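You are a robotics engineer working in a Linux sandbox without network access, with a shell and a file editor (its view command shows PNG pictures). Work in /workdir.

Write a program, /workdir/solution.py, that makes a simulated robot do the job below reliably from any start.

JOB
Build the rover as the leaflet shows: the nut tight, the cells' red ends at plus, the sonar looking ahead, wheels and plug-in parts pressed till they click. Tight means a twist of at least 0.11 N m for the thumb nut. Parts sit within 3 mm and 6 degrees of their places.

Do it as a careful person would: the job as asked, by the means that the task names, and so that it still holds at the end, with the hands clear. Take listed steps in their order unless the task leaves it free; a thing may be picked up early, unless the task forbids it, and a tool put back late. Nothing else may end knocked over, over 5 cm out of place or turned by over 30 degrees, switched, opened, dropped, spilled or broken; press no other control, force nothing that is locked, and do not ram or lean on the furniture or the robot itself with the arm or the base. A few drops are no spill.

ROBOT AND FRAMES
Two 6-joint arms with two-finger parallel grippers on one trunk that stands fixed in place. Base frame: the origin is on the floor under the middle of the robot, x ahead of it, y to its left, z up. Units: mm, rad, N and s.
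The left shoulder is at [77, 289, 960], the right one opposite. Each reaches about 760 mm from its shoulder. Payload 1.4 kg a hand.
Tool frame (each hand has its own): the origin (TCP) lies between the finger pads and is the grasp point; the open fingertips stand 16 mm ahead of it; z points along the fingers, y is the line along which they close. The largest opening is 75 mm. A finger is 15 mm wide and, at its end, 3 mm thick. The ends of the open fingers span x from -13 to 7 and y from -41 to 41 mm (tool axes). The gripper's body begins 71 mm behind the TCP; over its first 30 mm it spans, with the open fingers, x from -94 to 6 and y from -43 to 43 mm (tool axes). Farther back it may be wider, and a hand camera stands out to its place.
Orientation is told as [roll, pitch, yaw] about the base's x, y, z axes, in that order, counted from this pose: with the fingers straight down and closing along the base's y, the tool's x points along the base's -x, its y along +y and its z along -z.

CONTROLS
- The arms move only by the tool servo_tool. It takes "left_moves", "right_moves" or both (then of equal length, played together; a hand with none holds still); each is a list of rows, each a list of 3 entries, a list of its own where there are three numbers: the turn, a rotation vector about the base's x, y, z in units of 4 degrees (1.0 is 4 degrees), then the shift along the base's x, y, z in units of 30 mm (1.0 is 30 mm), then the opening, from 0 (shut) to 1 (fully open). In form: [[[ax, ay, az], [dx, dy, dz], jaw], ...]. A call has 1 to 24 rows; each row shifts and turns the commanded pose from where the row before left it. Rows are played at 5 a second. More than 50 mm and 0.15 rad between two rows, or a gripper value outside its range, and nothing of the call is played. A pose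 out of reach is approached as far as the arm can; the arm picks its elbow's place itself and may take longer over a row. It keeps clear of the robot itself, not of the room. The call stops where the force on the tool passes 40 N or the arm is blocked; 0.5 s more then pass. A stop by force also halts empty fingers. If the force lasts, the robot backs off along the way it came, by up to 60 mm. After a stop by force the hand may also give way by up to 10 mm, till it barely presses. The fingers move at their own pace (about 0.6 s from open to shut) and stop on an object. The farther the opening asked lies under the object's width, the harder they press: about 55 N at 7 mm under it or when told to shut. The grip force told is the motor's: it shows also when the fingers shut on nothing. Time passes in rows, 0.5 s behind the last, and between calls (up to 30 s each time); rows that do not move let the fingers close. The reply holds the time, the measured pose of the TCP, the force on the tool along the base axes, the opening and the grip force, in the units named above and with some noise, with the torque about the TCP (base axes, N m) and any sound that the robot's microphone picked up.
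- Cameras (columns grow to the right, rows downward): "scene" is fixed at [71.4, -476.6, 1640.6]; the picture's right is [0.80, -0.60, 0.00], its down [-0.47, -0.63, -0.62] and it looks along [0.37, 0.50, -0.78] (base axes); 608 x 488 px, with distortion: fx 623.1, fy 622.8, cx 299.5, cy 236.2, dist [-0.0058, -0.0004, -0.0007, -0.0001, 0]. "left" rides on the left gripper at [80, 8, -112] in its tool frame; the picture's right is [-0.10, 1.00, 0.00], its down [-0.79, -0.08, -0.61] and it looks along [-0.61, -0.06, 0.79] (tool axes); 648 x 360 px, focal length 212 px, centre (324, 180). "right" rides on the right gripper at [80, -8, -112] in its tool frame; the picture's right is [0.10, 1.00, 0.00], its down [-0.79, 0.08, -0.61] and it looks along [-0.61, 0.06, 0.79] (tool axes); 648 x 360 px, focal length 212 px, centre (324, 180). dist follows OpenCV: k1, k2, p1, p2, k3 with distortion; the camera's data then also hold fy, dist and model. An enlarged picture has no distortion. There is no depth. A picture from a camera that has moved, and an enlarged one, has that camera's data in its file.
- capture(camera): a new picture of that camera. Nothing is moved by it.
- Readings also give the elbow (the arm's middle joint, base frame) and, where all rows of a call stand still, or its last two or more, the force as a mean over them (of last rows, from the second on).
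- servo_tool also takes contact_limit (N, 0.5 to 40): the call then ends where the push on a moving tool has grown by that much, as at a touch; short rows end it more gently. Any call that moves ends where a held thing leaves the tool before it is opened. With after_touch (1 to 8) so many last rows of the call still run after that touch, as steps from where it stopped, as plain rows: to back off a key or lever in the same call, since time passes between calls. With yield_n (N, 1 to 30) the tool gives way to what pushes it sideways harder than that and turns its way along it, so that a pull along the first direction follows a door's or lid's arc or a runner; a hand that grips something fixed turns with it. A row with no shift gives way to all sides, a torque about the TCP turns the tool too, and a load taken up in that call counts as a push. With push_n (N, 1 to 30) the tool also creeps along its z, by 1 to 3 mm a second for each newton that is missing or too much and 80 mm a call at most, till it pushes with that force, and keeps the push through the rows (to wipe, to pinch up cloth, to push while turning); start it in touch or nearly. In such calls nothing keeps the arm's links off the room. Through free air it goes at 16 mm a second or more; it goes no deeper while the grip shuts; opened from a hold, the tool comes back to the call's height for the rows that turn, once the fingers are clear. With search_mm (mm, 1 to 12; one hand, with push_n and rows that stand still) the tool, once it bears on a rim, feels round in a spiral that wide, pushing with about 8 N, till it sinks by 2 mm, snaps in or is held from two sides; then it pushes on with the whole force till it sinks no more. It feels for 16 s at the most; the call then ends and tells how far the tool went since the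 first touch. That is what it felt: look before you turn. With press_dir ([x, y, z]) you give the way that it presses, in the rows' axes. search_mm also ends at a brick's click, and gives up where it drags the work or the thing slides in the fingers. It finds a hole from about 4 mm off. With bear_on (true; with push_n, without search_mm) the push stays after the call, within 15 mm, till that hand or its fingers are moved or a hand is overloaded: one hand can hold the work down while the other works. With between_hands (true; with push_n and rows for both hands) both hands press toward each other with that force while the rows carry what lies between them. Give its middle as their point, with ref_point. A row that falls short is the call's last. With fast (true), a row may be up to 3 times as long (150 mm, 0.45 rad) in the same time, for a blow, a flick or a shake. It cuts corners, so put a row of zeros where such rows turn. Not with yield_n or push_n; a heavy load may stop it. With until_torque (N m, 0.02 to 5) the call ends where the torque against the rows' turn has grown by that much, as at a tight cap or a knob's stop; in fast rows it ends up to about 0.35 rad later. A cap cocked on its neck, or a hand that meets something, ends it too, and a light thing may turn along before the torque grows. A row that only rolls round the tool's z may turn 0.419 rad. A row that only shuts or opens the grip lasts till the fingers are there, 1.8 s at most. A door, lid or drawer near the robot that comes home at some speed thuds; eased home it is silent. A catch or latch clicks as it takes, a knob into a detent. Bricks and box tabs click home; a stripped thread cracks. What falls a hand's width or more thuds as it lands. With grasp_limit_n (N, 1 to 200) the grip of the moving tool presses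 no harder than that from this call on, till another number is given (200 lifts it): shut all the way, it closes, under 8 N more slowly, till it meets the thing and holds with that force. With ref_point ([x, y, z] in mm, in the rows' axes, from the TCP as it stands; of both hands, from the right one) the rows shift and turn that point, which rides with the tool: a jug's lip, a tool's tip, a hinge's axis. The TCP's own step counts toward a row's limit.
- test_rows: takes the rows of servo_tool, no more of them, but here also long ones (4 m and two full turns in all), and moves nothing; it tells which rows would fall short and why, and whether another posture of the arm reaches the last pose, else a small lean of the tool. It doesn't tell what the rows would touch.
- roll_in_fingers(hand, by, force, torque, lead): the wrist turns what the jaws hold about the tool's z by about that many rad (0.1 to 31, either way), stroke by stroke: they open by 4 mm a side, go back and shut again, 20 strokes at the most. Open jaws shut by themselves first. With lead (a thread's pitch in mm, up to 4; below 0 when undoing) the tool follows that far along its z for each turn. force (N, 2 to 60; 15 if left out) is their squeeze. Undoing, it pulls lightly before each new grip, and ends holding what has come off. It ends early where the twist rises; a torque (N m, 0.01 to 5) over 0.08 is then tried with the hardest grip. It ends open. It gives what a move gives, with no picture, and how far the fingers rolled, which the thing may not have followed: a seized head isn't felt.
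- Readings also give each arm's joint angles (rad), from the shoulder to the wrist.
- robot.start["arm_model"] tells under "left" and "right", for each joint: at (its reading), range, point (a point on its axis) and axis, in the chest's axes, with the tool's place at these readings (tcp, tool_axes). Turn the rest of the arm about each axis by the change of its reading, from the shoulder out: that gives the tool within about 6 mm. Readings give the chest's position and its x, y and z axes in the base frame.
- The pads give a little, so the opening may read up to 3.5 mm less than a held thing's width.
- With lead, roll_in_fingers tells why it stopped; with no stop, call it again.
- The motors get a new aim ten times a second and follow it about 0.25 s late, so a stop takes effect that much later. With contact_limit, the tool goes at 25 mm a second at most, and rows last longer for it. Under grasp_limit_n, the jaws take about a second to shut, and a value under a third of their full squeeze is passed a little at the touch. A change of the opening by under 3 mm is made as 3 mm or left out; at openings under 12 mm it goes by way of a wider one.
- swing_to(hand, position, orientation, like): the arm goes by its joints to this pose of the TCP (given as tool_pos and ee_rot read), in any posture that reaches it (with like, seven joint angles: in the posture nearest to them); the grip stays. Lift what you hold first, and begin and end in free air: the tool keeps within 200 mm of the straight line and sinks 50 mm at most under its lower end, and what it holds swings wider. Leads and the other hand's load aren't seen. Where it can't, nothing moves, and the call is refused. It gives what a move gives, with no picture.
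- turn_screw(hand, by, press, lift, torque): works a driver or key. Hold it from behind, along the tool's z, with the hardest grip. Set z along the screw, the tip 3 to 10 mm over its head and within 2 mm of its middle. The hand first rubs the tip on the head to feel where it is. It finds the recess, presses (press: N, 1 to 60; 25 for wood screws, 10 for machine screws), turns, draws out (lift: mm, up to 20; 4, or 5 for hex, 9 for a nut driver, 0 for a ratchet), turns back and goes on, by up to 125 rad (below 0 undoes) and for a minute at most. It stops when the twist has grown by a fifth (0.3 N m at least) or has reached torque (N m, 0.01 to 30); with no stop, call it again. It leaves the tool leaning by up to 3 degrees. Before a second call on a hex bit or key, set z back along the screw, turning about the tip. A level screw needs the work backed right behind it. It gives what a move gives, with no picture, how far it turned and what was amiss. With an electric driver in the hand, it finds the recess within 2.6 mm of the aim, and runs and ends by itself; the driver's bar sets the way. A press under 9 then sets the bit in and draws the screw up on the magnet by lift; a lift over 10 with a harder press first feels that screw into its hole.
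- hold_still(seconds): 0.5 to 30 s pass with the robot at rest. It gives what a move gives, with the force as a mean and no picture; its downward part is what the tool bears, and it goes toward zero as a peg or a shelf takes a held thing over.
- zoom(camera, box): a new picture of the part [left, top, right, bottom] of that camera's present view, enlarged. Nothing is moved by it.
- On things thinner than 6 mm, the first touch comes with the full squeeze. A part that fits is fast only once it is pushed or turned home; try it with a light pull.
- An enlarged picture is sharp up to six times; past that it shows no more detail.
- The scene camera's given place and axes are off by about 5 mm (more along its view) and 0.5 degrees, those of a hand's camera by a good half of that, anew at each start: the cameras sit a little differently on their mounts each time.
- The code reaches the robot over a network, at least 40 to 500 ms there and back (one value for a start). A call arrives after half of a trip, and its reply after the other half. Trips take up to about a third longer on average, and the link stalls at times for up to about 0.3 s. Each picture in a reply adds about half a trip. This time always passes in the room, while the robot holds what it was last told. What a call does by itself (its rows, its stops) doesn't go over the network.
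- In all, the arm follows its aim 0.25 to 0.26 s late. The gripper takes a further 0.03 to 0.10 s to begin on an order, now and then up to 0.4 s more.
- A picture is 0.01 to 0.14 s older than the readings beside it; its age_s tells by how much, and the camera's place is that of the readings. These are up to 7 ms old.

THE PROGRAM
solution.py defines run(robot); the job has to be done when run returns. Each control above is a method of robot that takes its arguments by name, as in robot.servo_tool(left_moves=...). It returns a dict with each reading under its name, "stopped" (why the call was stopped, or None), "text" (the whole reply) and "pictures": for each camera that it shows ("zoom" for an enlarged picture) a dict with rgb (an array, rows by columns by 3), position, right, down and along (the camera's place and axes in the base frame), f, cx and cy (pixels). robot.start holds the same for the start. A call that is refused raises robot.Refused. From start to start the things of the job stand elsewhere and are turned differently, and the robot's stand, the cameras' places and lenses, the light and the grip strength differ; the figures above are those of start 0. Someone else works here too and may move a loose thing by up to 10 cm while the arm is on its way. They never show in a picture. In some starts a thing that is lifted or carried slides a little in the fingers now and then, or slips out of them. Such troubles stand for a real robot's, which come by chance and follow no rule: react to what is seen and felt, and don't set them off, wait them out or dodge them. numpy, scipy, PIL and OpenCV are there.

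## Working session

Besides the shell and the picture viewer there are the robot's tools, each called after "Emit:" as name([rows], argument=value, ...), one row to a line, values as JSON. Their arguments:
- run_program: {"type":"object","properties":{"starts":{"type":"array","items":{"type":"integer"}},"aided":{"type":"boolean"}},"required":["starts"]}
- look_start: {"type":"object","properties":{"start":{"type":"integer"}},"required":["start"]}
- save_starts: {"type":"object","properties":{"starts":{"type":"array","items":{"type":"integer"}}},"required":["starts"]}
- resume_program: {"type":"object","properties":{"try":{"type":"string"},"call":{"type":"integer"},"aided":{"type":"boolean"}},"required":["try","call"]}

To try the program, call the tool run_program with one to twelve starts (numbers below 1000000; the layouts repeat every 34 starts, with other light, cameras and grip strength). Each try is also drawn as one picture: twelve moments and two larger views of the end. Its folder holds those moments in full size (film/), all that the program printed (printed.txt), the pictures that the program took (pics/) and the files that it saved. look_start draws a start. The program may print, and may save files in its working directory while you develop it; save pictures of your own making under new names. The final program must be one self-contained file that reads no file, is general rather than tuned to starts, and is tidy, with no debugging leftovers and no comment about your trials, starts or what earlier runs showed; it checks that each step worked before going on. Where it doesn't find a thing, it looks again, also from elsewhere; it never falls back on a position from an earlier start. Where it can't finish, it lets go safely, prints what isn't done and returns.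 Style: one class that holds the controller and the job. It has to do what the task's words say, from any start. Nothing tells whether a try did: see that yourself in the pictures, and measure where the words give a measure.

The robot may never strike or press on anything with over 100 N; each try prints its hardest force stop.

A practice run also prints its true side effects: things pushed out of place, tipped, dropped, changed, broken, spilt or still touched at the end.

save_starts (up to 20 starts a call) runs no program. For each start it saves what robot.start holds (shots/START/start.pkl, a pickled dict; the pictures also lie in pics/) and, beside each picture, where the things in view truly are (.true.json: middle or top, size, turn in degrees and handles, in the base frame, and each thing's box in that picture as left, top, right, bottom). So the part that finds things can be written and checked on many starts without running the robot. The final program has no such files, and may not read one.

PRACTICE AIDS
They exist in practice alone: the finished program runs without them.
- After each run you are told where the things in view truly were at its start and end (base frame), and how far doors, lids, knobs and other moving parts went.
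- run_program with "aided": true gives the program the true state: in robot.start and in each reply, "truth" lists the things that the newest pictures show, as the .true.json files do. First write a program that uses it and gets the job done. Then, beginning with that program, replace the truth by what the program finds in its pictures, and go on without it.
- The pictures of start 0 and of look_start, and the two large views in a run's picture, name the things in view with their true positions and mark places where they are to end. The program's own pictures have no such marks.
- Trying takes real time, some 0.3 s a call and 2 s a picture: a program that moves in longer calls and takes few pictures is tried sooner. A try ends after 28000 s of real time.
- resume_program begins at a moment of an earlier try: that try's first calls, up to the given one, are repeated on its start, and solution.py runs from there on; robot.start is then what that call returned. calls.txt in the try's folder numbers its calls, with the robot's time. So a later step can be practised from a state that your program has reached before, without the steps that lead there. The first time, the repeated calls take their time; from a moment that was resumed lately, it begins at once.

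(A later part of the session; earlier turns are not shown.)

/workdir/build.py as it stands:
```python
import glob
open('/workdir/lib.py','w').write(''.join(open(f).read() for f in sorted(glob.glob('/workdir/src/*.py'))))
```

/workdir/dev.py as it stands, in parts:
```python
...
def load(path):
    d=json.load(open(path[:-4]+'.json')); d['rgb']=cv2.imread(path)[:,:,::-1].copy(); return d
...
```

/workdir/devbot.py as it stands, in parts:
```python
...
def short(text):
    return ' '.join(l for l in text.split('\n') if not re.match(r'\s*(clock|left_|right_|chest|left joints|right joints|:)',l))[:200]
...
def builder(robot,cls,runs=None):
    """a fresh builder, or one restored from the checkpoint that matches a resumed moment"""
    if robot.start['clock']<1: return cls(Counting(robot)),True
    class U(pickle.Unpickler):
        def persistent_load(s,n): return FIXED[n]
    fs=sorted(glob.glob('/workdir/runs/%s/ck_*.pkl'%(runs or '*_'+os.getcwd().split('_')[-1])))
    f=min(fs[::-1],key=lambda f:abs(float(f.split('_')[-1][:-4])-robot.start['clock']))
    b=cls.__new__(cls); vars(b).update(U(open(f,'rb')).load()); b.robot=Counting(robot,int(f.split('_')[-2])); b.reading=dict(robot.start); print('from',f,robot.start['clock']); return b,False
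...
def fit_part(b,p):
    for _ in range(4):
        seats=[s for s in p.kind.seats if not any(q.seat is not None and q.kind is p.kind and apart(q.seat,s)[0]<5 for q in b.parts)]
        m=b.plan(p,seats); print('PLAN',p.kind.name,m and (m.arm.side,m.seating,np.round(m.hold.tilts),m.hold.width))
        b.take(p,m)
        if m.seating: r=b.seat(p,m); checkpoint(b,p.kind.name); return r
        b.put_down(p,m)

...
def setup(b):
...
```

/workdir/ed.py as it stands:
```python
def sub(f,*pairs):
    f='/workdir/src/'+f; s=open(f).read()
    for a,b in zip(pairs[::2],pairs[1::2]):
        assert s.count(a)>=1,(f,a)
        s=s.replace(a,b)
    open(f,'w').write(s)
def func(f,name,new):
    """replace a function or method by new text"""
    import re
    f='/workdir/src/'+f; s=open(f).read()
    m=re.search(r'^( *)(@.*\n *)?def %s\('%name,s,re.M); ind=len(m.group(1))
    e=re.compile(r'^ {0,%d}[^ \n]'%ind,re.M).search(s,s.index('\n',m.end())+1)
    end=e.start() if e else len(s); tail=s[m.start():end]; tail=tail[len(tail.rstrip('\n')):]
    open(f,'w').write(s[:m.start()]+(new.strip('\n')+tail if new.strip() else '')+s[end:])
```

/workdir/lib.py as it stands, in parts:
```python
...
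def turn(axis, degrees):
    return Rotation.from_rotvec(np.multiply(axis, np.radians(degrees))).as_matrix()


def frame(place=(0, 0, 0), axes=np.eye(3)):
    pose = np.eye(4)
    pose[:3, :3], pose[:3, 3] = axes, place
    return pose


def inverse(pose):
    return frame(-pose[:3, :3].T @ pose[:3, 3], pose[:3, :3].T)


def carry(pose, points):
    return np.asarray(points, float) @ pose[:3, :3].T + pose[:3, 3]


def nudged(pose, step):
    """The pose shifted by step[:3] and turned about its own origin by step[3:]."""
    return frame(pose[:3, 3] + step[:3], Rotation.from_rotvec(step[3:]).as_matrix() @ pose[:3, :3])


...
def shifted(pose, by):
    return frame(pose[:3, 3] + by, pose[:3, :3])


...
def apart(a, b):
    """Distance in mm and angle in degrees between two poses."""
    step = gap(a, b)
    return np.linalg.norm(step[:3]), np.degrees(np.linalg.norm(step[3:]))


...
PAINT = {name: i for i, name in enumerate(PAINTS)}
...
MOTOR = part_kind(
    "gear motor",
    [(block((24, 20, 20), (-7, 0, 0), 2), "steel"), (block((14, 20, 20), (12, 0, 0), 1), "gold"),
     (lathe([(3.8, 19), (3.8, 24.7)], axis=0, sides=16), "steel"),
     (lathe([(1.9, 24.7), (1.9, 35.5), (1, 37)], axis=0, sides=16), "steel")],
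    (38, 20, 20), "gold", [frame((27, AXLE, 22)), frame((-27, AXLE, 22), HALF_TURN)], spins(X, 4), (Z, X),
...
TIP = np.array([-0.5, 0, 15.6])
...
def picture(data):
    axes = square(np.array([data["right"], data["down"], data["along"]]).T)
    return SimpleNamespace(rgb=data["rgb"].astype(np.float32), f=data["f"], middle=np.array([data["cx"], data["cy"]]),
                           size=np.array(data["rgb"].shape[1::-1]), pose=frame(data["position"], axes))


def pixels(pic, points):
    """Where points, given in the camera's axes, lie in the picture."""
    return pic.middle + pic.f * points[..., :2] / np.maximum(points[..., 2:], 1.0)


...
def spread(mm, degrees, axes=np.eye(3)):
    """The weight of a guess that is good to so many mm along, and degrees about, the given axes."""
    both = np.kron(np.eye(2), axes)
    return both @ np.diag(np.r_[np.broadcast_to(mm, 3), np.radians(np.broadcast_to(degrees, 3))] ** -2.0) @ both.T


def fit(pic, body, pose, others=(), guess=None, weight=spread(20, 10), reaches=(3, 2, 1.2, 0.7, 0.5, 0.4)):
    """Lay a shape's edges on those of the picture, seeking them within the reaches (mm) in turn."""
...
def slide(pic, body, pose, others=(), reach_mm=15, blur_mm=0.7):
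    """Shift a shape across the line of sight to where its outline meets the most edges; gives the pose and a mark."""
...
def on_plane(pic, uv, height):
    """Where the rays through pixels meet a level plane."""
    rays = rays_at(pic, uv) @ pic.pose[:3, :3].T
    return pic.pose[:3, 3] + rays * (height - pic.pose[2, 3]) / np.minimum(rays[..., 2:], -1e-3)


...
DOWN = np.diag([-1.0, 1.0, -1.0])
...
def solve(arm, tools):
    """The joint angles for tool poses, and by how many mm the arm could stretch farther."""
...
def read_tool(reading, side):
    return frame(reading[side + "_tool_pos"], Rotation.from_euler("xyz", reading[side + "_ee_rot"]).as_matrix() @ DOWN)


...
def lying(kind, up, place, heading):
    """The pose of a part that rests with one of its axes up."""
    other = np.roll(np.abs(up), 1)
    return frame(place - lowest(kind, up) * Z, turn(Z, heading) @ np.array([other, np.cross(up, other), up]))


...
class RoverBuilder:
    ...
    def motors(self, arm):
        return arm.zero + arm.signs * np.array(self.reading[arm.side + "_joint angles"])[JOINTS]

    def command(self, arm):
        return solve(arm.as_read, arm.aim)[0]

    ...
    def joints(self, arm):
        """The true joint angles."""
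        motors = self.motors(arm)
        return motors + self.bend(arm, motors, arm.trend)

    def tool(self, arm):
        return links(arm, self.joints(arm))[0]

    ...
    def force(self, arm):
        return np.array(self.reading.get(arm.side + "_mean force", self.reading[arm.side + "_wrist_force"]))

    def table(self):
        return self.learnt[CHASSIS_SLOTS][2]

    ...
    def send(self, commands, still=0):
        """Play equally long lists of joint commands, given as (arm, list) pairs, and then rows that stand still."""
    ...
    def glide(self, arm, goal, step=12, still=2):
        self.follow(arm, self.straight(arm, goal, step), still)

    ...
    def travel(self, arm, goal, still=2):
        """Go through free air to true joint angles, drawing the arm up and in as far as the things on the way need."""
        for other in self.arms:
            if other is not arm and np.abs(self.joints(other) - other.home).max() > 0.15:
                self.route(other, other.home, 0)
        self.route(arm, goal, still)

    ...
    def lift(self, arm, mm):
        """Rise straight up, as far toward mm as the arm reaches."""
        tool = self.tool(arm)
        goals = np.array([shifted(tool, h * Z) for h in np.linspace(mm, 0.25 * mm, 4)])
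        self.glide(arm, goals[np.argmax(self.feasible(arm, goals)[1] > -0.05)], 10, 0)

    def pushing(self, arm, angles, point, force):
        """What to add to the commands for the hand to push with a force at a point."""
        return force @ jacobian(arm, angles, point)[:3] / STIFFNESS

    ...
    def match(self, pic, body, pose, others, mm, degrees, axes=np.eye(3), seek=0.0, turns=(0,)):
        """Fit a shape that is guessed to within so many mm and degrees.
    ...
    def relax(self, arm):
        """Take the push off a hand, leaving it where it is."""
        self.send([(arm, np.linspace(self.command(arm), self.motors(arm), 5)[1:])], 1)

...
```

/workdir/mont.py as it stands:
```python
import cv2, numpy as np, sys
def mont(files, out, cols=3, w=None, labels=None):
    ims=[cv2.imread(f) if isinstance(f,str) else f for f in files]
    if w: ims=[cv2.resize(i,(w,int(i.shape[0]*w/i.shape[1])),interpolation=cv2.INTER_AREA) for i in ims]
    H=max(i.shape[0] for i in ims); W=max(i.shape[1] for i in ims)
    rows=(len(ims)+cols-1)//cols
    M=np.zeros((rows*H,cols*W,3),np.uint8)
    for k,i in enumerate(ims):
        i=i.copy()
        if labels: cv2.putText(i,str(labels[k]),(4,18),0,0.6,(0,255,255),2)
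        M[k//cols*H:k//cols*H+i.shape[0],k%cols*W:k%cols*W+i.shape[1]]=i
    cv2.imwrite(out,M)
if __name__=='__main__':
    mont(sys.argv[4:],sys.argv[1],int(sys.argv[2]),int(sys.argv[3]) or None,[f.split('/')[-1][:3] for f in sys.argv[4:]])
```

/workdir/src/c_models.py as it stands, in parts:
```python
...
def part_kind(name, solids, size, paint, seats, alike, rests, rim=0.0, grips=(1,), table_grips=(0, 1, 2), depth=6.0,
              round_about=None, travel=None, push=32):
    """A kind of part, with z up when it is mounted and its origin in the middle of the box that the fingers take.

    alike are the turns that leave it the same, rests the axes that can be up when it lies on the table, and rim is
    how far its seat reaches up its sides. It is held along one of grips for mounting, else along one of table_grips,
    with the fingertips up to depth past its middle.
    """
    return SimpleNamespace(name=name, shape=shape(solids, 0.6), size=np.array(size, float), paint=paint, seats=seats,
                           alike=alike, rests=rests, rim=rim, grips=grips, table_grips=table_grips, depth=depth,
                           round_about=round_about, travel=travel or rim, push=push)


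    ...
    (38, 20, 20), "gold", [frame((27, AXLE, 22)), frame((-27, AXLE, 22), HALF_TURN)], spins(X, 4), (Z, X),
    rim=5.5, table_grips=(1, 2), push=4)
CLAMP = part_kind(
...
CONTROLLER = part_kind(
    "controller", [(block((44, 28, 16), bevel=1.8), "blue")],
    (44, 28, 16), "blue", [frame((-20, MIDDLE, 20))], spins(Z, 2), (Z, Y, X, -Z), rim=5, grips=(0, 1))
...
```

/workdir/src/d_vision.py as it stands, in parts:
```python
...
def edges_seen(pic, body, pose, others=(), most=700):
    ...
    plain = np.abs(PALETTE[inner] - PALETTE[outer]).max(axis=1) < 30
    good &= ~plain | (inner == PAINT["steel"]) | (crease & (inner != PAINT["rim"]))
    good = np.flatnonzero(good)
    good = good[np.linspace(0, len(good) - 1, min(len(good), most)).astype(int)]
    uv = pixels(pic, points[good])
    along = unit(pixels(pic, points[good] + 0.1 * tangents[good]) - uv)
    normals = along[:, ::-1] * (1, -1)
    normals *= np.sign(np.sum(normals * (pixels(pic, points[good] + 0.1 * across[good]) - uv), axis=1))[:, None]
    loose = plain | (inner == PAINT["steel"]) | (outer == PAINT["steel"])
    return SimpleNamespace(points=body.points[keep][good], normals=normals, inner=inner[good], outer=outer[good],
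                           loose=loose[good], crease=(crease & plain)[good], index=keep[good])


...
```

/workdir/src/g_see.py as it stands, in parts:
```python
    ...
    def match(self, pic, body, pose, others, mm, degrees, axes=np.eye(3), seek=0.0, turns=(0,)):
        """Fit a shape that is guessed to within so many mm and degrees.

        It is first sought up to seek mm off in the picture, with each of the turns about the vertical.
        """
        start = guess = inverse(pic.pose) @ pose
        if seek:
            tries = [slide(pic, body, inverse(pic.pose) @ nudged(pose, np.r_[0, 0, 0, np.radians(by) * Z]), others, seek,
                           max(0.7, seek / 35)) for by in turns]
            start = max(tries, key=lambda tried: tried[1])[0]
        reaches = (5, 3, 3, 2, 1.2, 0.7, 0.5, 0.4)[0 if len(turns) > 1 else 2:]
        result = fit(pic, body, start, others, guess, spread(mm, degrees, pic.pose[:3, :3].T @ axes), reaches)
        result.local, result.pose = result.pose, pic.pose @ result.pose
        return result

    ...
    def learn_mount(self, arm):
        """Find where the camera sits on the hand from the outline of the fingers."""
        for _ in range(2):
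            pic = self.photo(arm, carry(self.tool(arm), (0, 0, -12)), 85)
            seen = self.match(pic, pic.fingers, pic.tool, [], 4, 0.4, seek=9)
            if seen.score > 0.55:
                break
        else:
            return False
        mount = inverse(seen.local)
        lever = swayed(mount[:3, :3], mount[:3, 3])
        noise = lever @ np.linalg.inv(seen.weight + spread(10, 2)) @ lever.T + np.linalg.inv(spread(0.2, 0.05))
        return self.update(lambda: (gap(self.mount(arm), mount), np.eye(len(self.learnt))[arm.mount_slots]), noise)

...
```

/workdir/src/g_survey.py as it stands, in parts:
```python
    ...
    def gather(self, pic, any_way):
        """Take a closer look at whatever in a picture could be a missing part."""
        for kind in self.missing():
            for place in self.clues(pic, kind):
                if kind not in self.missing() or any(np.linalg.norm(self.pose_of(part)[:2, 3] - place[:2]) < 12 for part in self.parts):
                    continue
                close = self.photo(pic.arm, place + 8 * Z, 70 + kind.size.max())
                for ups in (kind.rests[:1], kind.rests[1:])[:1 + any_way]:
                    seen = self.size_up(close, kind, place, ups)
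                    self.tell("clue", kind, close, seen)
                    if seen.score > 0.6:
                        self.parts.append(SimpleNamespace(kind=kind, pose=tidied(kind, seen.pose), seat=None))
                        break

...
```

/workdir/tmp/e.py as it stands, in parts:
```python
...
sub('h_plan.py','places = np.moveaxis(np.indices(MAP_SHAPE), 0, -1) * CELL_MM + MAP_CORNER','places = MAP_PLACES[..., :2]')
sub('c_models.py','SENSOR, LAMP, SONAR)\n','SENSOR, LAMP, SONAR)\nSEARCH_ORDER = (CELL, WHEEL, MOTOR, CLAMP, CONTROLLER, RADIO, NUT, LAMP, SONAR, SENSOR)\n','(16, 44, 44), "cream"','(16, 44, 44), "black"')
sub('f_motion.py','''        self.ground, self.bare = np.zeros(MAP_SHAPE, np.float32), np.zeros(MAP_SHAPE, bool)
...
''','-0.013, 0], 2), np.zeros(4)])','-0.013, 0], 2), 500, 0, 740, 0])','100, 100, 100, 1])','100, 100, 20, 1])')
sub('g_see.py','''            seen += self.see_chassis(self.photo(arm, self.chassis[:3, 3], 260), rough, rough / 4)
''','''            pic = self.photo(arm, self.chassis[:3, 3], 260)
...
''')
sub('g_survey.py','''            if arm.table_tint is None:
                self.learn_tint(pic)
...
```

View /tmp/m.png

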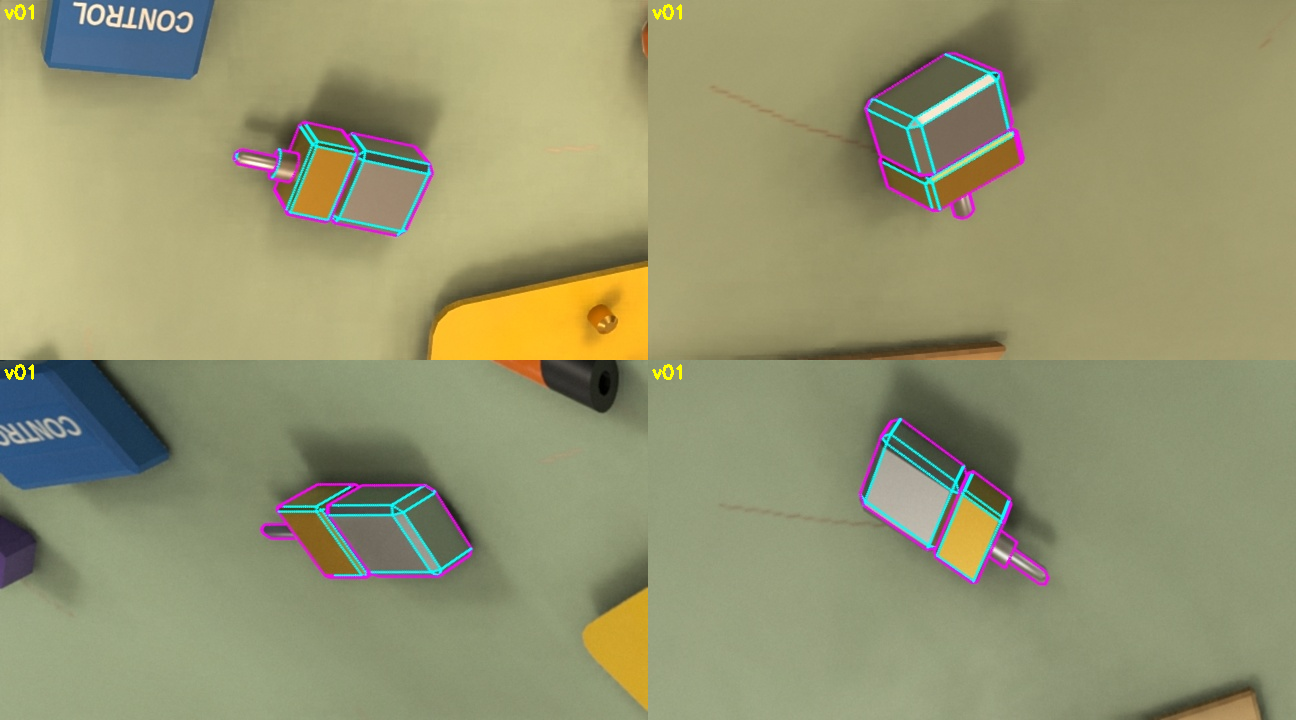

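View /workdir/runs/024_start26/map.png

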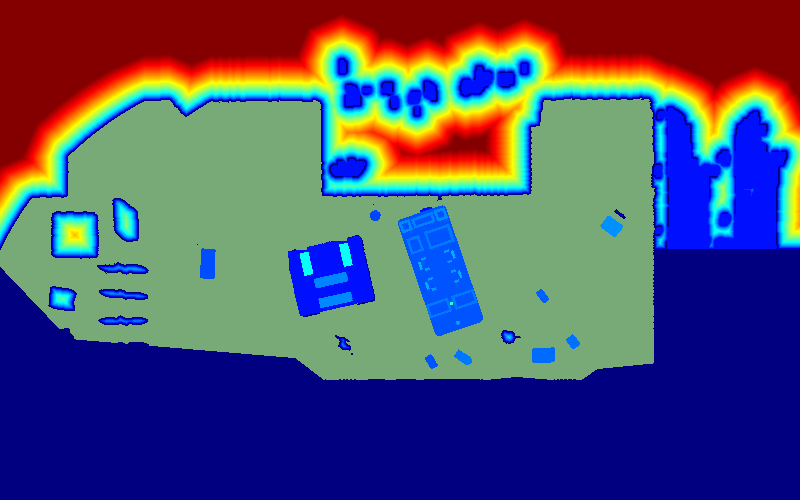

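View /workdir/start0/pics/000_scene.png

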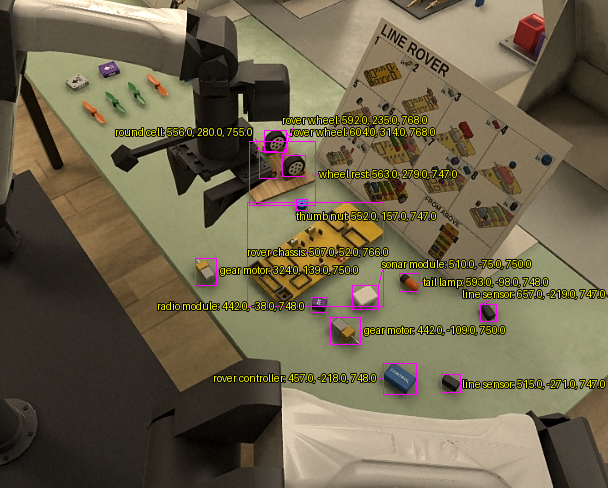

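```bash
cd /workdir && cat dev.py | head -60; ls runs/024_start26/pics | head -5; ls runs/024_start26/pics | wc -l; cat t8.py | head -30
```

```text
import cv2, json, numpy as np
from scipy.spatial.transform import Rotation as Rot
def load(path):
    d=json.load(open(path[:-4]+'.json')); d['rgb']=cv2.imread(path)[:,:,::-1].copy(); return d
def camT(p):
    T=np.eye(4); R=np.array([p['right'],p['down'],p['along']]).T
    u,s,vt=np.linalg.svd(R); T[:3,:3]=u@vt; T[:3,3]=p['position']; return T
def pose(x,y,z,yaw):
    T=np.eye(4); T[:3,:3]=Rot.from_euler('z',yaw,degrees=True).as_matrix(); T[:3,3]=x,y,z; return T
def proj(p,P,T=None):
    T=camT(p) if T is None else T
    d=(np.asarray(P,float)-T[:3,3])@T[:3,:3]
    return np.stack([p['cx']+p['f']*d[...,0]/d[...,2],p['cy']+p['f']*d[...,1]/d[...,2]],-1)
def rect(p,T,xr,yr,s,axes=(0,1),c=0,Tc=None):
    """picture on the plane (axes) of frame T at coordinate c of the third axis"""
    xs=np.arange(xr[0],xr[1],1/s); ys=np.arange(yr[1],yr[0],-1/s)
    X,Y=np.meshgrid(xs,ys); P=np.full(X.shape+(3,),float(c)); P[...,axes[0]]=X; P[...,axes[1]]=Y
    uv=proj(p,P@T[:3,:3].T+T[:3,3],Tc).astype(np.float32)-0.5
    return cv2.remap(p['rgb'],uv[...,0],uv[...,1],cv2.INTER_CUBIC)[:,:,::-1].copy()
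def grid(im,xr,yr,s,step=10):
    o=im.copy()
    for x in np.arange(np.ceil(xr[0]/step)*step,xr[1],step):
        u=int(round((x-xr[0])*s)); cv2.line(o,(u,0),(u,im.shape[0]),(255,255,0),1); cv2.putText(im,'%d'%x,(u+2,12),0,0.4,(0,0,255),1); cv2.putText(o,'%d'%x,(u+2,12),0,0.4,(0,0,255),1)
    for y in np.arange(np.ceil(yr[0]/step)*step,yr[1],step):
        v=int(round((yr[1]-y)*s)); cv2.line(o,(0,v),(im.shape[1],v),(255,255,0),1); cv2.putText(im,'%d'%y,(2,v-2),0,0.4,(0,0,255),1); cv2.putText(o,'%d'%y,(2,v-2),0,0.4,(0,0,255),1)
    return cv2.addWeighted(im,0.6,o,0.4,0)
def draw(pic,items,up=2,crop=None):
    import lib
    im=cv2.resize(np.clip(pic.rgb,0,255).astype(np.uint8)[:,:,::-1],None,fx=up,fy=up,interpolation=cv2.INTER_CUBIC)
    for k,(b,T) in enumerate(items):
        e=lib.edges_seen(pic,b,T,items[:k]+items[k+1:],most=3000)
        if not len(e.points): continue
        for (u,v),c in zip(lib.pixels(pic,lib.carry(T,e.points))*up,e.crease):
            cv2.circle(im,(int((u-.5)*16),int((v-.5)*16)),12,(255,255,0) if c else (255,0,255),-1,cv2.LINE_AA,4)
    return im
000_left.json
000_left.png
000_right.json
000_right.png
000_scene.json
98
from lib import *
import pickle,json,time,sys
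np.set_printoptions(precision=2,suppress=True,linewidth=200)
NAMES={'gear motor':MOTOR,'motor clamp':CLAMP,'thumb nut':NUT,'rover wheel':WHEEL,'round cell':CELL,'rover controller':CONTROLLER,'radio module':RADIO,'line sensor':SENSOR,'sonar module':SONAR,'tail lamp':LAMP}
def truth_pose(t):
    k=NAMES[t['name']]; R=turn(Z,t['yaw'])
    if k in(SENSOR,SONAR,LAMP): R=R@turn(X,90)
    if k in (MOTOR,WHEEL): R=R@turn(Z,-90) 
    mid=(k.shape.corners.max(0)+k.shape.corners.min(0))/2
    return frame(np.array(t['centre'])-R@mid,R)
if __name__=='__main__':
  import dev
  for s in (13,):
    L=pickle.load(open(f'runs/008_start{s}/log.pkl','rb')); out=pickle.load(open('tmp/parts.pkl','rb'))
    for n in NAMES:
        E=[e for e in L if e['kind']==n]
        for e,(p,T) in zip(E,out[n][1]):
            W=p.pose@T; print(n,e['truth']['yaw'],e['truth']['tilt'],[round(np.degrees(np.arctan2(W[1,k],W[0,k]))) if abs(W[2,k])<.7 else 'up' for k in range(3)])
```

```bash
cd /workdir && cat > t16.py <<'E'
from devbot import *
import dev,sys
run='runs/024_start26'
fs=sorted(glob.glob(run+'/pics/*zoom*.png')); ims=[cv2.imread(f) for f in fs]
outs=[]
for v in sorted(glob.glob(run+'/v*gear*.jpg')):
    if float(v[-8:-4])<0.3: continue
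    im=cv2.imread(v); k=np.argmin([np.median(np.abs(im.astype(int)-i)) + np.abs(im.astype(int)-i).mean() if i.shape==im.shape else 999 for i in ims])
    pic=picture(dev.load(fs[k]))
    best=None
    for h in range(0,360,15):
        place=on_plane(pic,pic.size/2,750.); 
        for dz in (0,):
            pose=lying(MOTOR,Z,np.r_[place[:2],740],h)
            l,m=slide(pic,MOTOR.shape,inverse(pic.pose)@pose,(),22,1.0)
            r=fit(pic,MOTOR.shape,l,(),l,spread(20,8))
            if best is None or r.score>best.score: best=r
    r=best; e=r.edges; uv=pixels(pic,carry(r.pose,e.points)); scale=pic.f/r.pose[2,3]
    m=r.sure*np.exp(-0.5*(r.misses/max(1,0.2*scale))**2)
    c=uv.mean(0).astype(int); up=3
    big=cv2.resize(pic.rgb.astype(np.uint8)[:,:,::-1],None,fx=up,fy=up,interpolation=cv2.INTER_CUBIC)
    for (u,w),q,cr in zip(uv*up,m,e.crease):
        if not cr: cv2.circle(big,(int(u),int(w)),2,(0,int(255*q),int(255*(1-q))),-1)
    big=big[max(0,c[1]*up-300):c[1]*up+300,max(0,c[0]*up-340):c[0]*up+340]
    cv2.imwrite('/tmp/o%d.png'%len(outs),big); outs.append('/tmp/o%d.png'%len(outs)); print(v,fs[k],r.score,scale)
os.system('python3 mont.py /tmp/m.png 2 640 '+' '.join(outs))
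E
OMP_NUM_THREADS=1 python3 t16.py
```

```text
runs/024_start26/v011_gear_motor_0.55.jpg runs/024_start26/pics/070_zoom.png 0.5574637253914021 3.312467469685584
runs/024_start26/v013_gear_motor_0.53.jpg runs/024_start26/pics/073_zoom.png 0.5376855052915736 3.338686325370085
runs/024_start26/v018_gear_motor_0.35.jpg runs/024_start26/pics/086_zoom.png 0.4716814781046442 3.22357729619571
runs/024_start26/v019_gear_motor_0.51.jpg runs/024_start26/pics/087_zoom.png 0.5085463954019805 3.21073113745257
```

View /tmp/m.png

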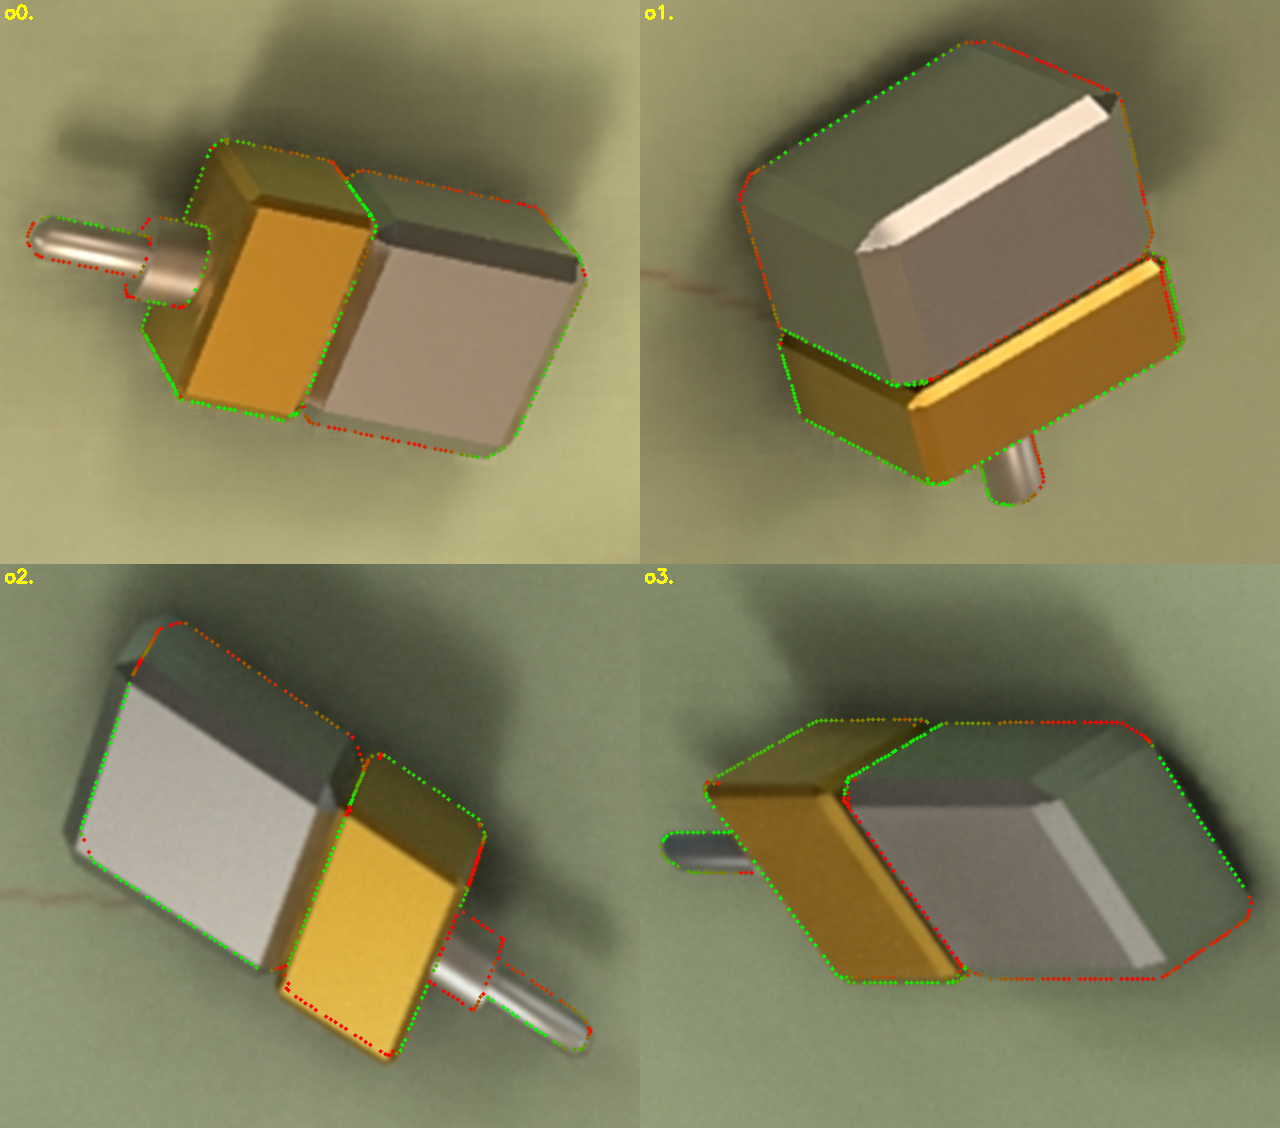

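```bash
cd /workdir && python3 - <<'E'
from ed import *
sub('d_vision.py','''    loose = plain | (inner == PAINT["steel"]) | (outer == PAINT["steel"])
''','''    metal = (inner == PAINT["steel"]) | (inner == PAINT["gold"])
    loose = plain | (inner == PAINT["steel"]) | (outer == PAINT["steel"])
''','crease=(crease & plain)[good]','crease=(crease & plain & ~metal)[good]')
E
python3 build.py; OMP_NUM_THREADS=1 python3 t16.py
```

```text
runs/024_start26/v011_gear_motor_0.55.jpg runs/024_start26/pics/070_zoom.png 0.5826017861621517 3.3135396481502566
runs/024_start26/v013_gear_motor_0.53.jpg runs/024_start26/pics/073_zoom.png 0.3543320435103633 3.3403207112700004
runs/024_start26/v018_gear_motor_0.35.jpg runs/024_start26/pics/086_zoom.png 0.5133345077936888 3.387717989600004
runs/024_start26/v019_gear_motor_0.51.jpg runs/024_start26/pics/087_zoom.png 0.5308311538004733 3.2125358638828474
```

View /tmp/m.png

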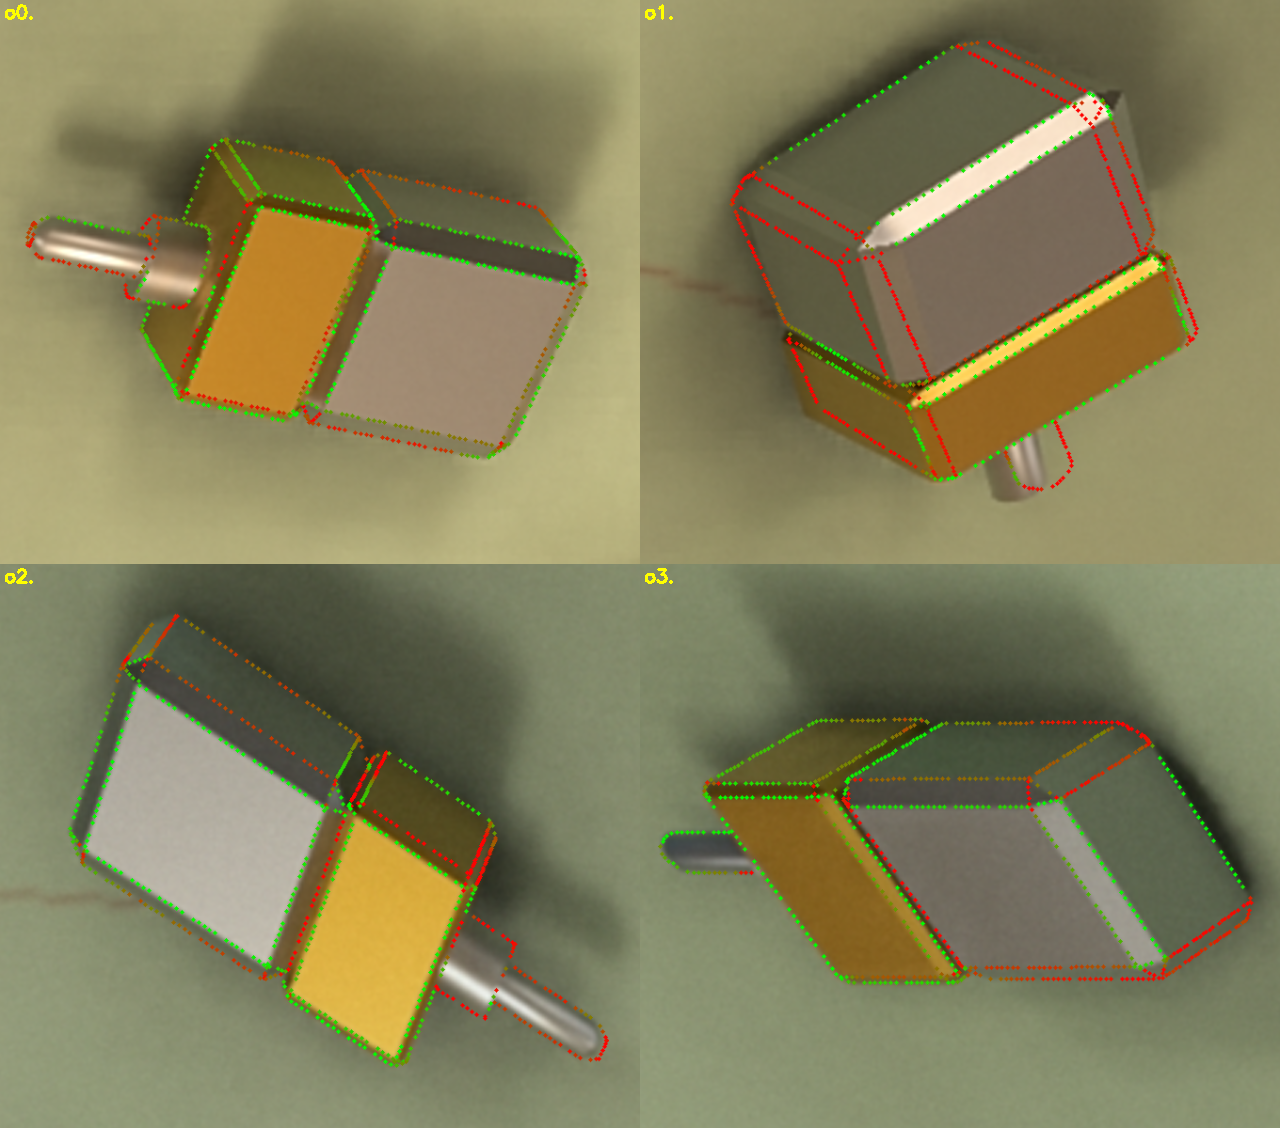

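```bash
cd /workdir && python3 - <<'E'
from ed import *
sub('g_see.py','''        result = fit(pic, body, start, others, guess, spread(mm, degrees, pic.pose[:3, :3].T @ axes), reaches)
''','''        weight = spread(mm, degrees, pic.pose[:3, :3].T @ axes)
        result = fit(pic, body, start, others, guess, weight, reaches)
        for _ in range(10):
            if not 0.2 < result.score < 0.68:
                break
            jolt = self.random.multivariate_normal(np.zeros(6), np.linalg.inv(weight + spread(1.3, 5)))
            result = max(result, fit(pic, body, nudged(result.pose, jolt), others, guess, weight, (1.2, 0.7, 0.5, 0.4)),
                         key=lambda fitted: fitted.score)
''')
sub('g_survey.py','seen.score > 0.6:','seen.score > kind.likeness + 0.08:')
sub('i_handle.py','seen.score > 0.5','seen.score > part.kind.likeness')
sub('c_models.py','travel=None, push=32):','travel=None, push=32, likeness=0.5):','push=push)','push=push, likeness=likeness)','table_grips=(1, 2), push=4)','table_grips=(1, 2), push=4, likeness=0.36)')
E
python3 build.py; cat > solution.py <<'E'
import sys; sys.path.insert(0,'/workdir')
from devbot import *
@guarded
def run(robot):
    b,fresh=builder(robot,Dev)
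    if fresh: setup(b)
    for p in [p for p in b.parts if p.kind is CONTROLLER]: print(fit_part(b,p))
E
```

```text
(no output)
```

Emit:
run_program(starts=[26])

```text
start 26: the program ran to its end; ended at 191 s after 130 calls; force stops 0; side effects: liner brain is still touched; picture: runs/025_start26/film.png
truly, at the start (base frame, mm): rover chassis middle [458.0, -83.0, 766.0], turned 109.0 degrees; gear motor middle [311.0, 108.0, 750.0], turned -126.0 degrees; gear motor middle [323.0, -219.0, 750.0], turned -95.0 degrees; motor clamp middle [474.0, 382.0, 746.0], turned -2.0 degrees; rover wheel middle [472.0, 180.0, 768.0], turned -168.0 degrees; round cell middle [440.0, 132.0, 755.0], turned -78.0 degrees; line sensor middle [276.0, -63.0, 747.0], turned 108.0 degrees; rover wheel middle [489.0, 102.0, 768.0], turned -168.0 degrees; round cell middle [401.0, 123.0, 755.0], turned -78.0 degrees; line sensor middle [407.0, -288.0, 747.0], turned 57.0 degrees; thumb nut middle [569.0, 45.0, 747.0], turned -1.0 degrees; rover controller middle [288.0, -288.0, 748.0], turned -89.0 degrees; radio module middle [314.0, -347.0, 748.0], turned 126.0 degrees; sonar module middle [547.0, -428.0, 750.0], turned 53.0 degrees; tail lamp middle [284.0, -127.0, 748.0], turned -123.0 degrees; small propeller middle [305.0, 545.0, 746.0], turned -86.0 degrees
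truly, at the end (base frame, mm): rover chassis middle [456.0, -87.0, 856.0], turned 108.0 degrees; gear motor middle [311.0, 108.0, 750.0], turned -126.0 degrees; gear motor middle [323.0, -219.0, 750.0], turned -95.0 degrees; motor clamp middle [474.0, 382.0, 746.0], turned -2.0 degrees; rover wheel middle [472.0, 180.0, 768.0], turned -168.0 degrees; round cell middle [440.0, 132.0, 755.0], turned -78.0 degrees; line sensor middle [276.0, -63.0, 747.0], turned 108.0 degrees; rover wheel middle [489.0, 102.0, 768.0], turned -168.0 degrees; round cell middle [401.0, 123.0, 755.0], turned -78.0 degrees; line sensor middle [407.0, -288.0, 747.0], turned 57.0 degrees; thumb nut middle [569.0, 45.0, 747.0], turned -1.0 degrees; rover controller middle [524.0, -85.0, 850.0], turned 108.0 degrees; radio module middle [314.0, -347.0, 748.0], turned 126.0 degrees; sonar module middle [547.0, -428.0, 750.0], turned 53.0 degrees; tail lamp middle [284.0, -127.0, 748.0], turned -123.0 degrees; leaflet middle [702.0, -55.0, 873.0], turned -90.0 degrees
missing [] worst 16 | wheel 0.27, sonar 0.73, ensor 0.92, cell 0.82, cell 0.78, wheel 0.83, wheel 0.81, oller 0.19, b nut 0.92, ensor 0.49, radio 0.87, motor 0.58, motor 0.54, oller 0.75,  lamp 0.89, ensor 0.93, clamp 0.87
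CK 66 surveyed
PLAN controller ('right', True, array([0., 0.]), np.float64(28.0))
 106.7 part controller 0.94 613 [ 1.7 -0.1  0.6 -0.2 -0.4 -0.1]
 114.6 part controller 0.89 613 [-0.6 -0.2  0.1  0.  -0.1  0.2]
 117.0 grip 28.0 26.9 [ 0.2  0.  -0.5  0.   0.  -0. ]
 125.6 miss [ 0.8  1.4 17.7 -0.  -0.2  0.3]
 127.7 miss [ 0.2  0.6  4.9 -0.1 -0.1  0.2]
 130.4 miss [-0.1  1.2 -0.5  0.5 -0.2 -0.4]
 133.2 miss [-0.1 -0.5 -0.6 -0.2 -0.2  0.4]
 135.6 miss [-0.5  0.5 -2.1  0.2  0.  -0.1]
 138.1 miss [-0.8  0.9 -0.9  0.1  0.1 -0.1]
 140.8 miss [-0.7  2.3 -2.   0.7 -0.1 -0.3]
 143.5 miss [ 0.7  1.1 -1.2  0.1 -0.6 -0.4]
 146.0 miss [ 0.2 -0.8 -2.9 -0.5 -0.4  0.4]
 148.5 miss [ 0.5  1.5 -2.4  0.1 -0.7 -0.1]
 153.2 miss [ 0.1  0.6 -0.9  0.4 -0.4 -0.5]
 153.2 force [-0.71 -0.61  2.14]
 156.8 miss [-0.9  2.9 -1.5  0.6  0.3 -0.4]
 159.7 miss [-0.1  1.6 -1.1  0.2  0.2 -0.2]
 162.4 miss [ 1.   0.6 -2.2  0.1  0.2 -0. ]
 165.2 miss [ 0.1  0.9 -1.9 -0.2  0.5  0.1]
 167.6 miss [ 0.5  0.4 -1.7  0.3  0.2  0.3]
 167.6 force [-0.99 -0.79  0.96]
 171.0 miss [ 0.8  0.2  1.6 -0.1 -0.6 -0.3]
 171.0 press 4.0 [2.74 0.65 8.26] 
 173.3 miss [ 0.7  0.2  1.5 -0.2 -0.7 -0.5]
 173.3 press 8.0 [1.44 0.35 9.93] 
 175.7 miss [ 0.5  0.2  1.2 -0.2 -0.6 -0.5]
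 175.7 press 12.0 [-0.78 -0.34 12.86] 
 178.0 miss [ 0.6  0.2  1.3 -0.4 -0.7 -0.6]
 178.0 press 16.0 [ 1.24  0.32 17.94] 
 180.3 miss [ 0.8  0.2  1.5 -0.1 -0.9 -0.5]
 180.3 press 20.0 [ 0.05  0.01 20.88] 
 182.7 miss [ 0.7  0.2  1.4 -0.4 -0.8 -0.8]
 182.7 press 24.0 [ 0.65  0.21 24.57] 
 185.0 miss [ 0.5  0.1  0.6 -0.  -0.8 -0.6]
 185.0 press 28.0 [ 2.31  0.67 27.77] heard: snap
 "/workdir/lib.py", line 1459, in press
    self.send([(arm, [command + self.pushing(arm, angles, point, way * f) for f in (force - 2, force)])], 2)
    ~~~~~~~~~^^^^^^^^^^^^^^^^^^^^^^^^^^^^^^^^^^^^^^^^^^^^^^^^^^^^^^^^^^^^^^^^^^^^^^^^^^^^^^^^^^^^^^^^^^^^^^^ "/workdir/lib.py", line 789, in send
    self.halted([arm for arm, _ in commands])
    ~~~~~~~~~~~^^^^^^^^^^^^^^^^^^^^^^^^^^^^^^ "/workdir/lib.py", line 795, in halted
    raise Setback(reason)
lib.Setback: stopped in row 4 (right hand): the arm was blocked; the commanded pose is now the measured one
```

```bash
cd /workdir
tail -14 runs/025_start26/calls.txt | cut -c1-330; ls runs/025_start26/*.pkl
```

```text
117 175.7 s servo_tool
118 175.9 s zoom
119 178.0 s servo_tool
120 178.2 s zoom
121 180.3 s servo_tool
122 180.6 s zoom
123 182.7 s servo_tool
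124 182.9 s zoom
125 185.0 s servo_tool
126 185.2 s zoom
127 187.1 s servo_tool
128 188.6 s servo_tool
129 190.2 s servo_tool
130 191.2 s swing_to
runs/025_start26/ck_66_97.6.pkl
```

```bash
cd /workdir && cat > solution.py <<'E'
import sys; sys.path.insert(0,'/workdir')
from devbot import *
@guarded
def run(robot):
    r=robot.start; z=lambda r:r['right_tool_pos']
    def show(l,r): print(l,np.round(z(r),1),r.get('right_mean force',r['right_wrist_force']),r['stopped'],short(r['text'])[:150])
    show('start',r)
    row=lambda dz:[[0,0,0],[0,0,dz/30],0]
    tot=0
    for k in range(12):
        r=robot.servo_tool(right_moves=[row(-1.5)]+[row(0)]*2); tot+=1.5; show('plain %.1f'%tot,r)
        if r['stopped']: break
    for n in (30,30):
        r=robot.servo_tool(right_moves=[row(0)]*12,push_n=n); show('push',r)
    r=robot.servo_tool(right_moves=[row(0)]*8,push_n=30,bear_on=True); show('bear',r)
    r=robot.hold_still(seconds=1); show('hold',r)
    for k in range(6):
        r=robot.servo_tool(right_moves=[row(-3)]+[row(0)]*2); show('more',r)
        if r['stopped']: break
    r=robot.servo_tool(right_moves=[row(-45),row(-45),row(0),row(0)]); show('long',r)
    r=robot.servo_tool(right_moves=[row(-90),row(0),row(0)],fast=True); show('fast',r)
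E
```

```text
(no output)
```

Emit:
resume_program(try="025_start26", call=125)

```text
start 26: the program ran to its end; ended at 209 s after 14 calls; force stops 1, the hardest at 51 N; side effects: liner brain is still touched; picture: runs/026_start26/film.png
truly, at the start (base frame, mm): rover chassis middle [458.0, -83.0, 766.0], turned 109.0 degrees; gear motor middle [311.0, 108.0, 750.0], turned -126.0 degrees; gear motor middle [323.0, -219.0, 750.0], turned -95.0 degrees; motor clamp middle [474.0, 382.0, 746.0], turned -2.0 degrees; rover wheel middle [472.0, 180.0, 768.0], turned -168.0 degrees; round cell middle [440.0, 132.0, 755.0], turned -78.0 degrees; line sensor middle [276.0, -63.0, 747.0], turned 108.0 degrees; rover wheel middle [489.0, 102.0, 768.0], turned -168.0 degrees; round cell middle [401.0, 123.0, 755.0], turned -78.0 degrees; line sensor middle [407.0, -288.0, 747.0], turned 57.0 degrees; thumb nut middle [569.0, 45.0, 747.0], turned -1.0 degrees; rover controller middle [288.0, -288.0, 748.0], turned -89.0 degrees; radio module middle [314.0, -347.0, 748.0], turned 126.0 degrees; sonar module middle [547.0, -428.0, 750.0], turned 53.0 degrees; tail lamp middle [284.0, -127.0, 748.0], turned -123.0 degrees; small propeller middle [305.0, 545.0, 746.0], turned -86.0 degrees
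truly, at the end (base frame, mm): rover chassis middle [485.0, -60.0, 766.0], turned 108.0 degrees; gear motor middle [311.0, 108.0, 750.0], turned -126.0 degrees; gear motor middle [323.0, -219.0, 750.0], turned -95.0 degrees; motor clamp middle [474.0, 382.0, 746.0], turned -2.0 degrees; rover wheel middle [472.0, 180.0, 768.0], turned -168.0 degrees; round cell middle [440.0, 132.0, 755.0], turned -78.0 degrees; line sensor middle [276.0, -63.0, 747.0], turned 108.0 degrees; rover wheel middle [489.0, 102.0, 768.0], turned -168.0 degrees; round cell middle [401.0, 123.0, 755.0], turned -78.0 degrees; line sensor middle [407.0, -288.0, 747.0], turned 57.0 degrees; thumb nut middle [569.0, 45.0, 747.0], turned -1.0 degrees; rover controller middle [554.0, -59.0, 763.0], turned 109.0 degrees; radio module middle [314.0, -347.0, 748.0], turned 126.0 degrees; sonar module middle [547.0, -428.0, 750.0], turned 53.0 degrees; tail lamp middle [284.0, -127.0, 748.0], turned -123.0 degrees; leaflet middle [710.0, -54.0, 873.0], turned -90.0 degrees
start [522.  -75.5 765.9] [2.29, 0.54, 27.79] None heard: snap
plain 1.5 [521.7 -75.  765.4] [2.78, 0.81, 28.4] None 
plain 3.0 [521.3 -74.9 764.6] [1.73, 0.48, 28.34] None 
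plain 4.5 [520.7 -75.4 762.4] [1.13, 0.34, 28.33] None 
plain 6.0 [524.4 -73.4 775. ] [-0.64, -0.39, 28.51] stopped in row 3 (right hand): the arm was blocked; the commanded pose is now the measured one stops so far: 1 stopped in row 3 (right hand): the arm was blocked; the commanded pose is now the measured one
push [527.9 -71.6 769.4] [-5.44, -3.02, 13.86] None stops so far: 1
push [530.7 -70.4 768.5] [-8.25, -5.06, 26.64] None stops so far: 1
bear [530.9 -70.4 768.2] [-8.0, -5.21, 29.44] None stops so far: 1
hold [531.1 -70.3 768.2] [-7.71, -5.16, 29.25] None stops so far: 1
more [532.1 -69.2 767.9] [-6.69, -5.02, 30.24] None stops so far: 1
more [532.1 -69.7 766.7] [-7.68, -5.24, 30.95] None stops so far: 1
more [531.8 -69.5 765.4] [-6.74, -4.94, 31.08] None stops so far: 1
more [531.9 -69.3 774.9] [-7.36, -4.8, 31.8] stopped in row 3 (right hand): the arm was blocked; the commanded pose is now the measured one stops so far: 2 stopped in row 3 (right hand): the arm was blocked; the commanded pose is now the measured one
long [539.9 -64.7 768.6] [-4.83, -4.39, 26.66] None stops so far: 2
fast [555.  -50.4 774.2] [-7.8, -6.76, 40.88] stopped in row 3 (right hand): the force on the tool passed its limit at 51 N (the readings are from after the stop); the commanded pose is now the measured one heard: pop stops so far: 3, the hardest at 51 N stopped in row 3 (right hand): the force on the tool passed its limit at 51 N (the readings are from a
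```

```bash
cd /workdir && cat > solution.py <<'E'
import sys; sys.path.insert(0,'/workdir')
from devbot import *
@guarded
def run(robot):
    b,fresh=builder(robot,Dev)
    arm=b.arms[1]; arm.opening=0
    for place,R in (((370,-470),DOWN),((450,-480),turn(Y,-50)@DOWN),((370,-430),turn(X,50)@DOWN)):
        goal=frame((*place,b.table()),R)@frame(-TIP)
        b.travel(arm,solve(arm,shifted(goal,40*Z))[0],2)
        b.glide(arm,shifted(goal,-1*Z),5)
        c,q=b.command(arm),b.joints(arm); p=carry(b.tool(arm),TIP); last=None
        try:
            for f in np.arange(3,46,3):
                m=b.motors(arm); cmd=c+b.pushing(arm,q,p,-Z*f)
                b.send([(arm,[c+b.pushing(arm,q,p,-Z*(f-1.5)),cmd])],2)
                last=(f,b.force(arm),b.command(arm)-b.motors(arm),apart(arm.aim,read_tool(b.reading,arm.side)),carry(b.tool(arm),TIP)-p)
                if f%12==0: print('  ',*last)
            b.relax(arm); b.lift(arm,50)
        except Setback as e: print(str(e)[:70])
        print('last',*last)
E
```

```text
(no output)
```

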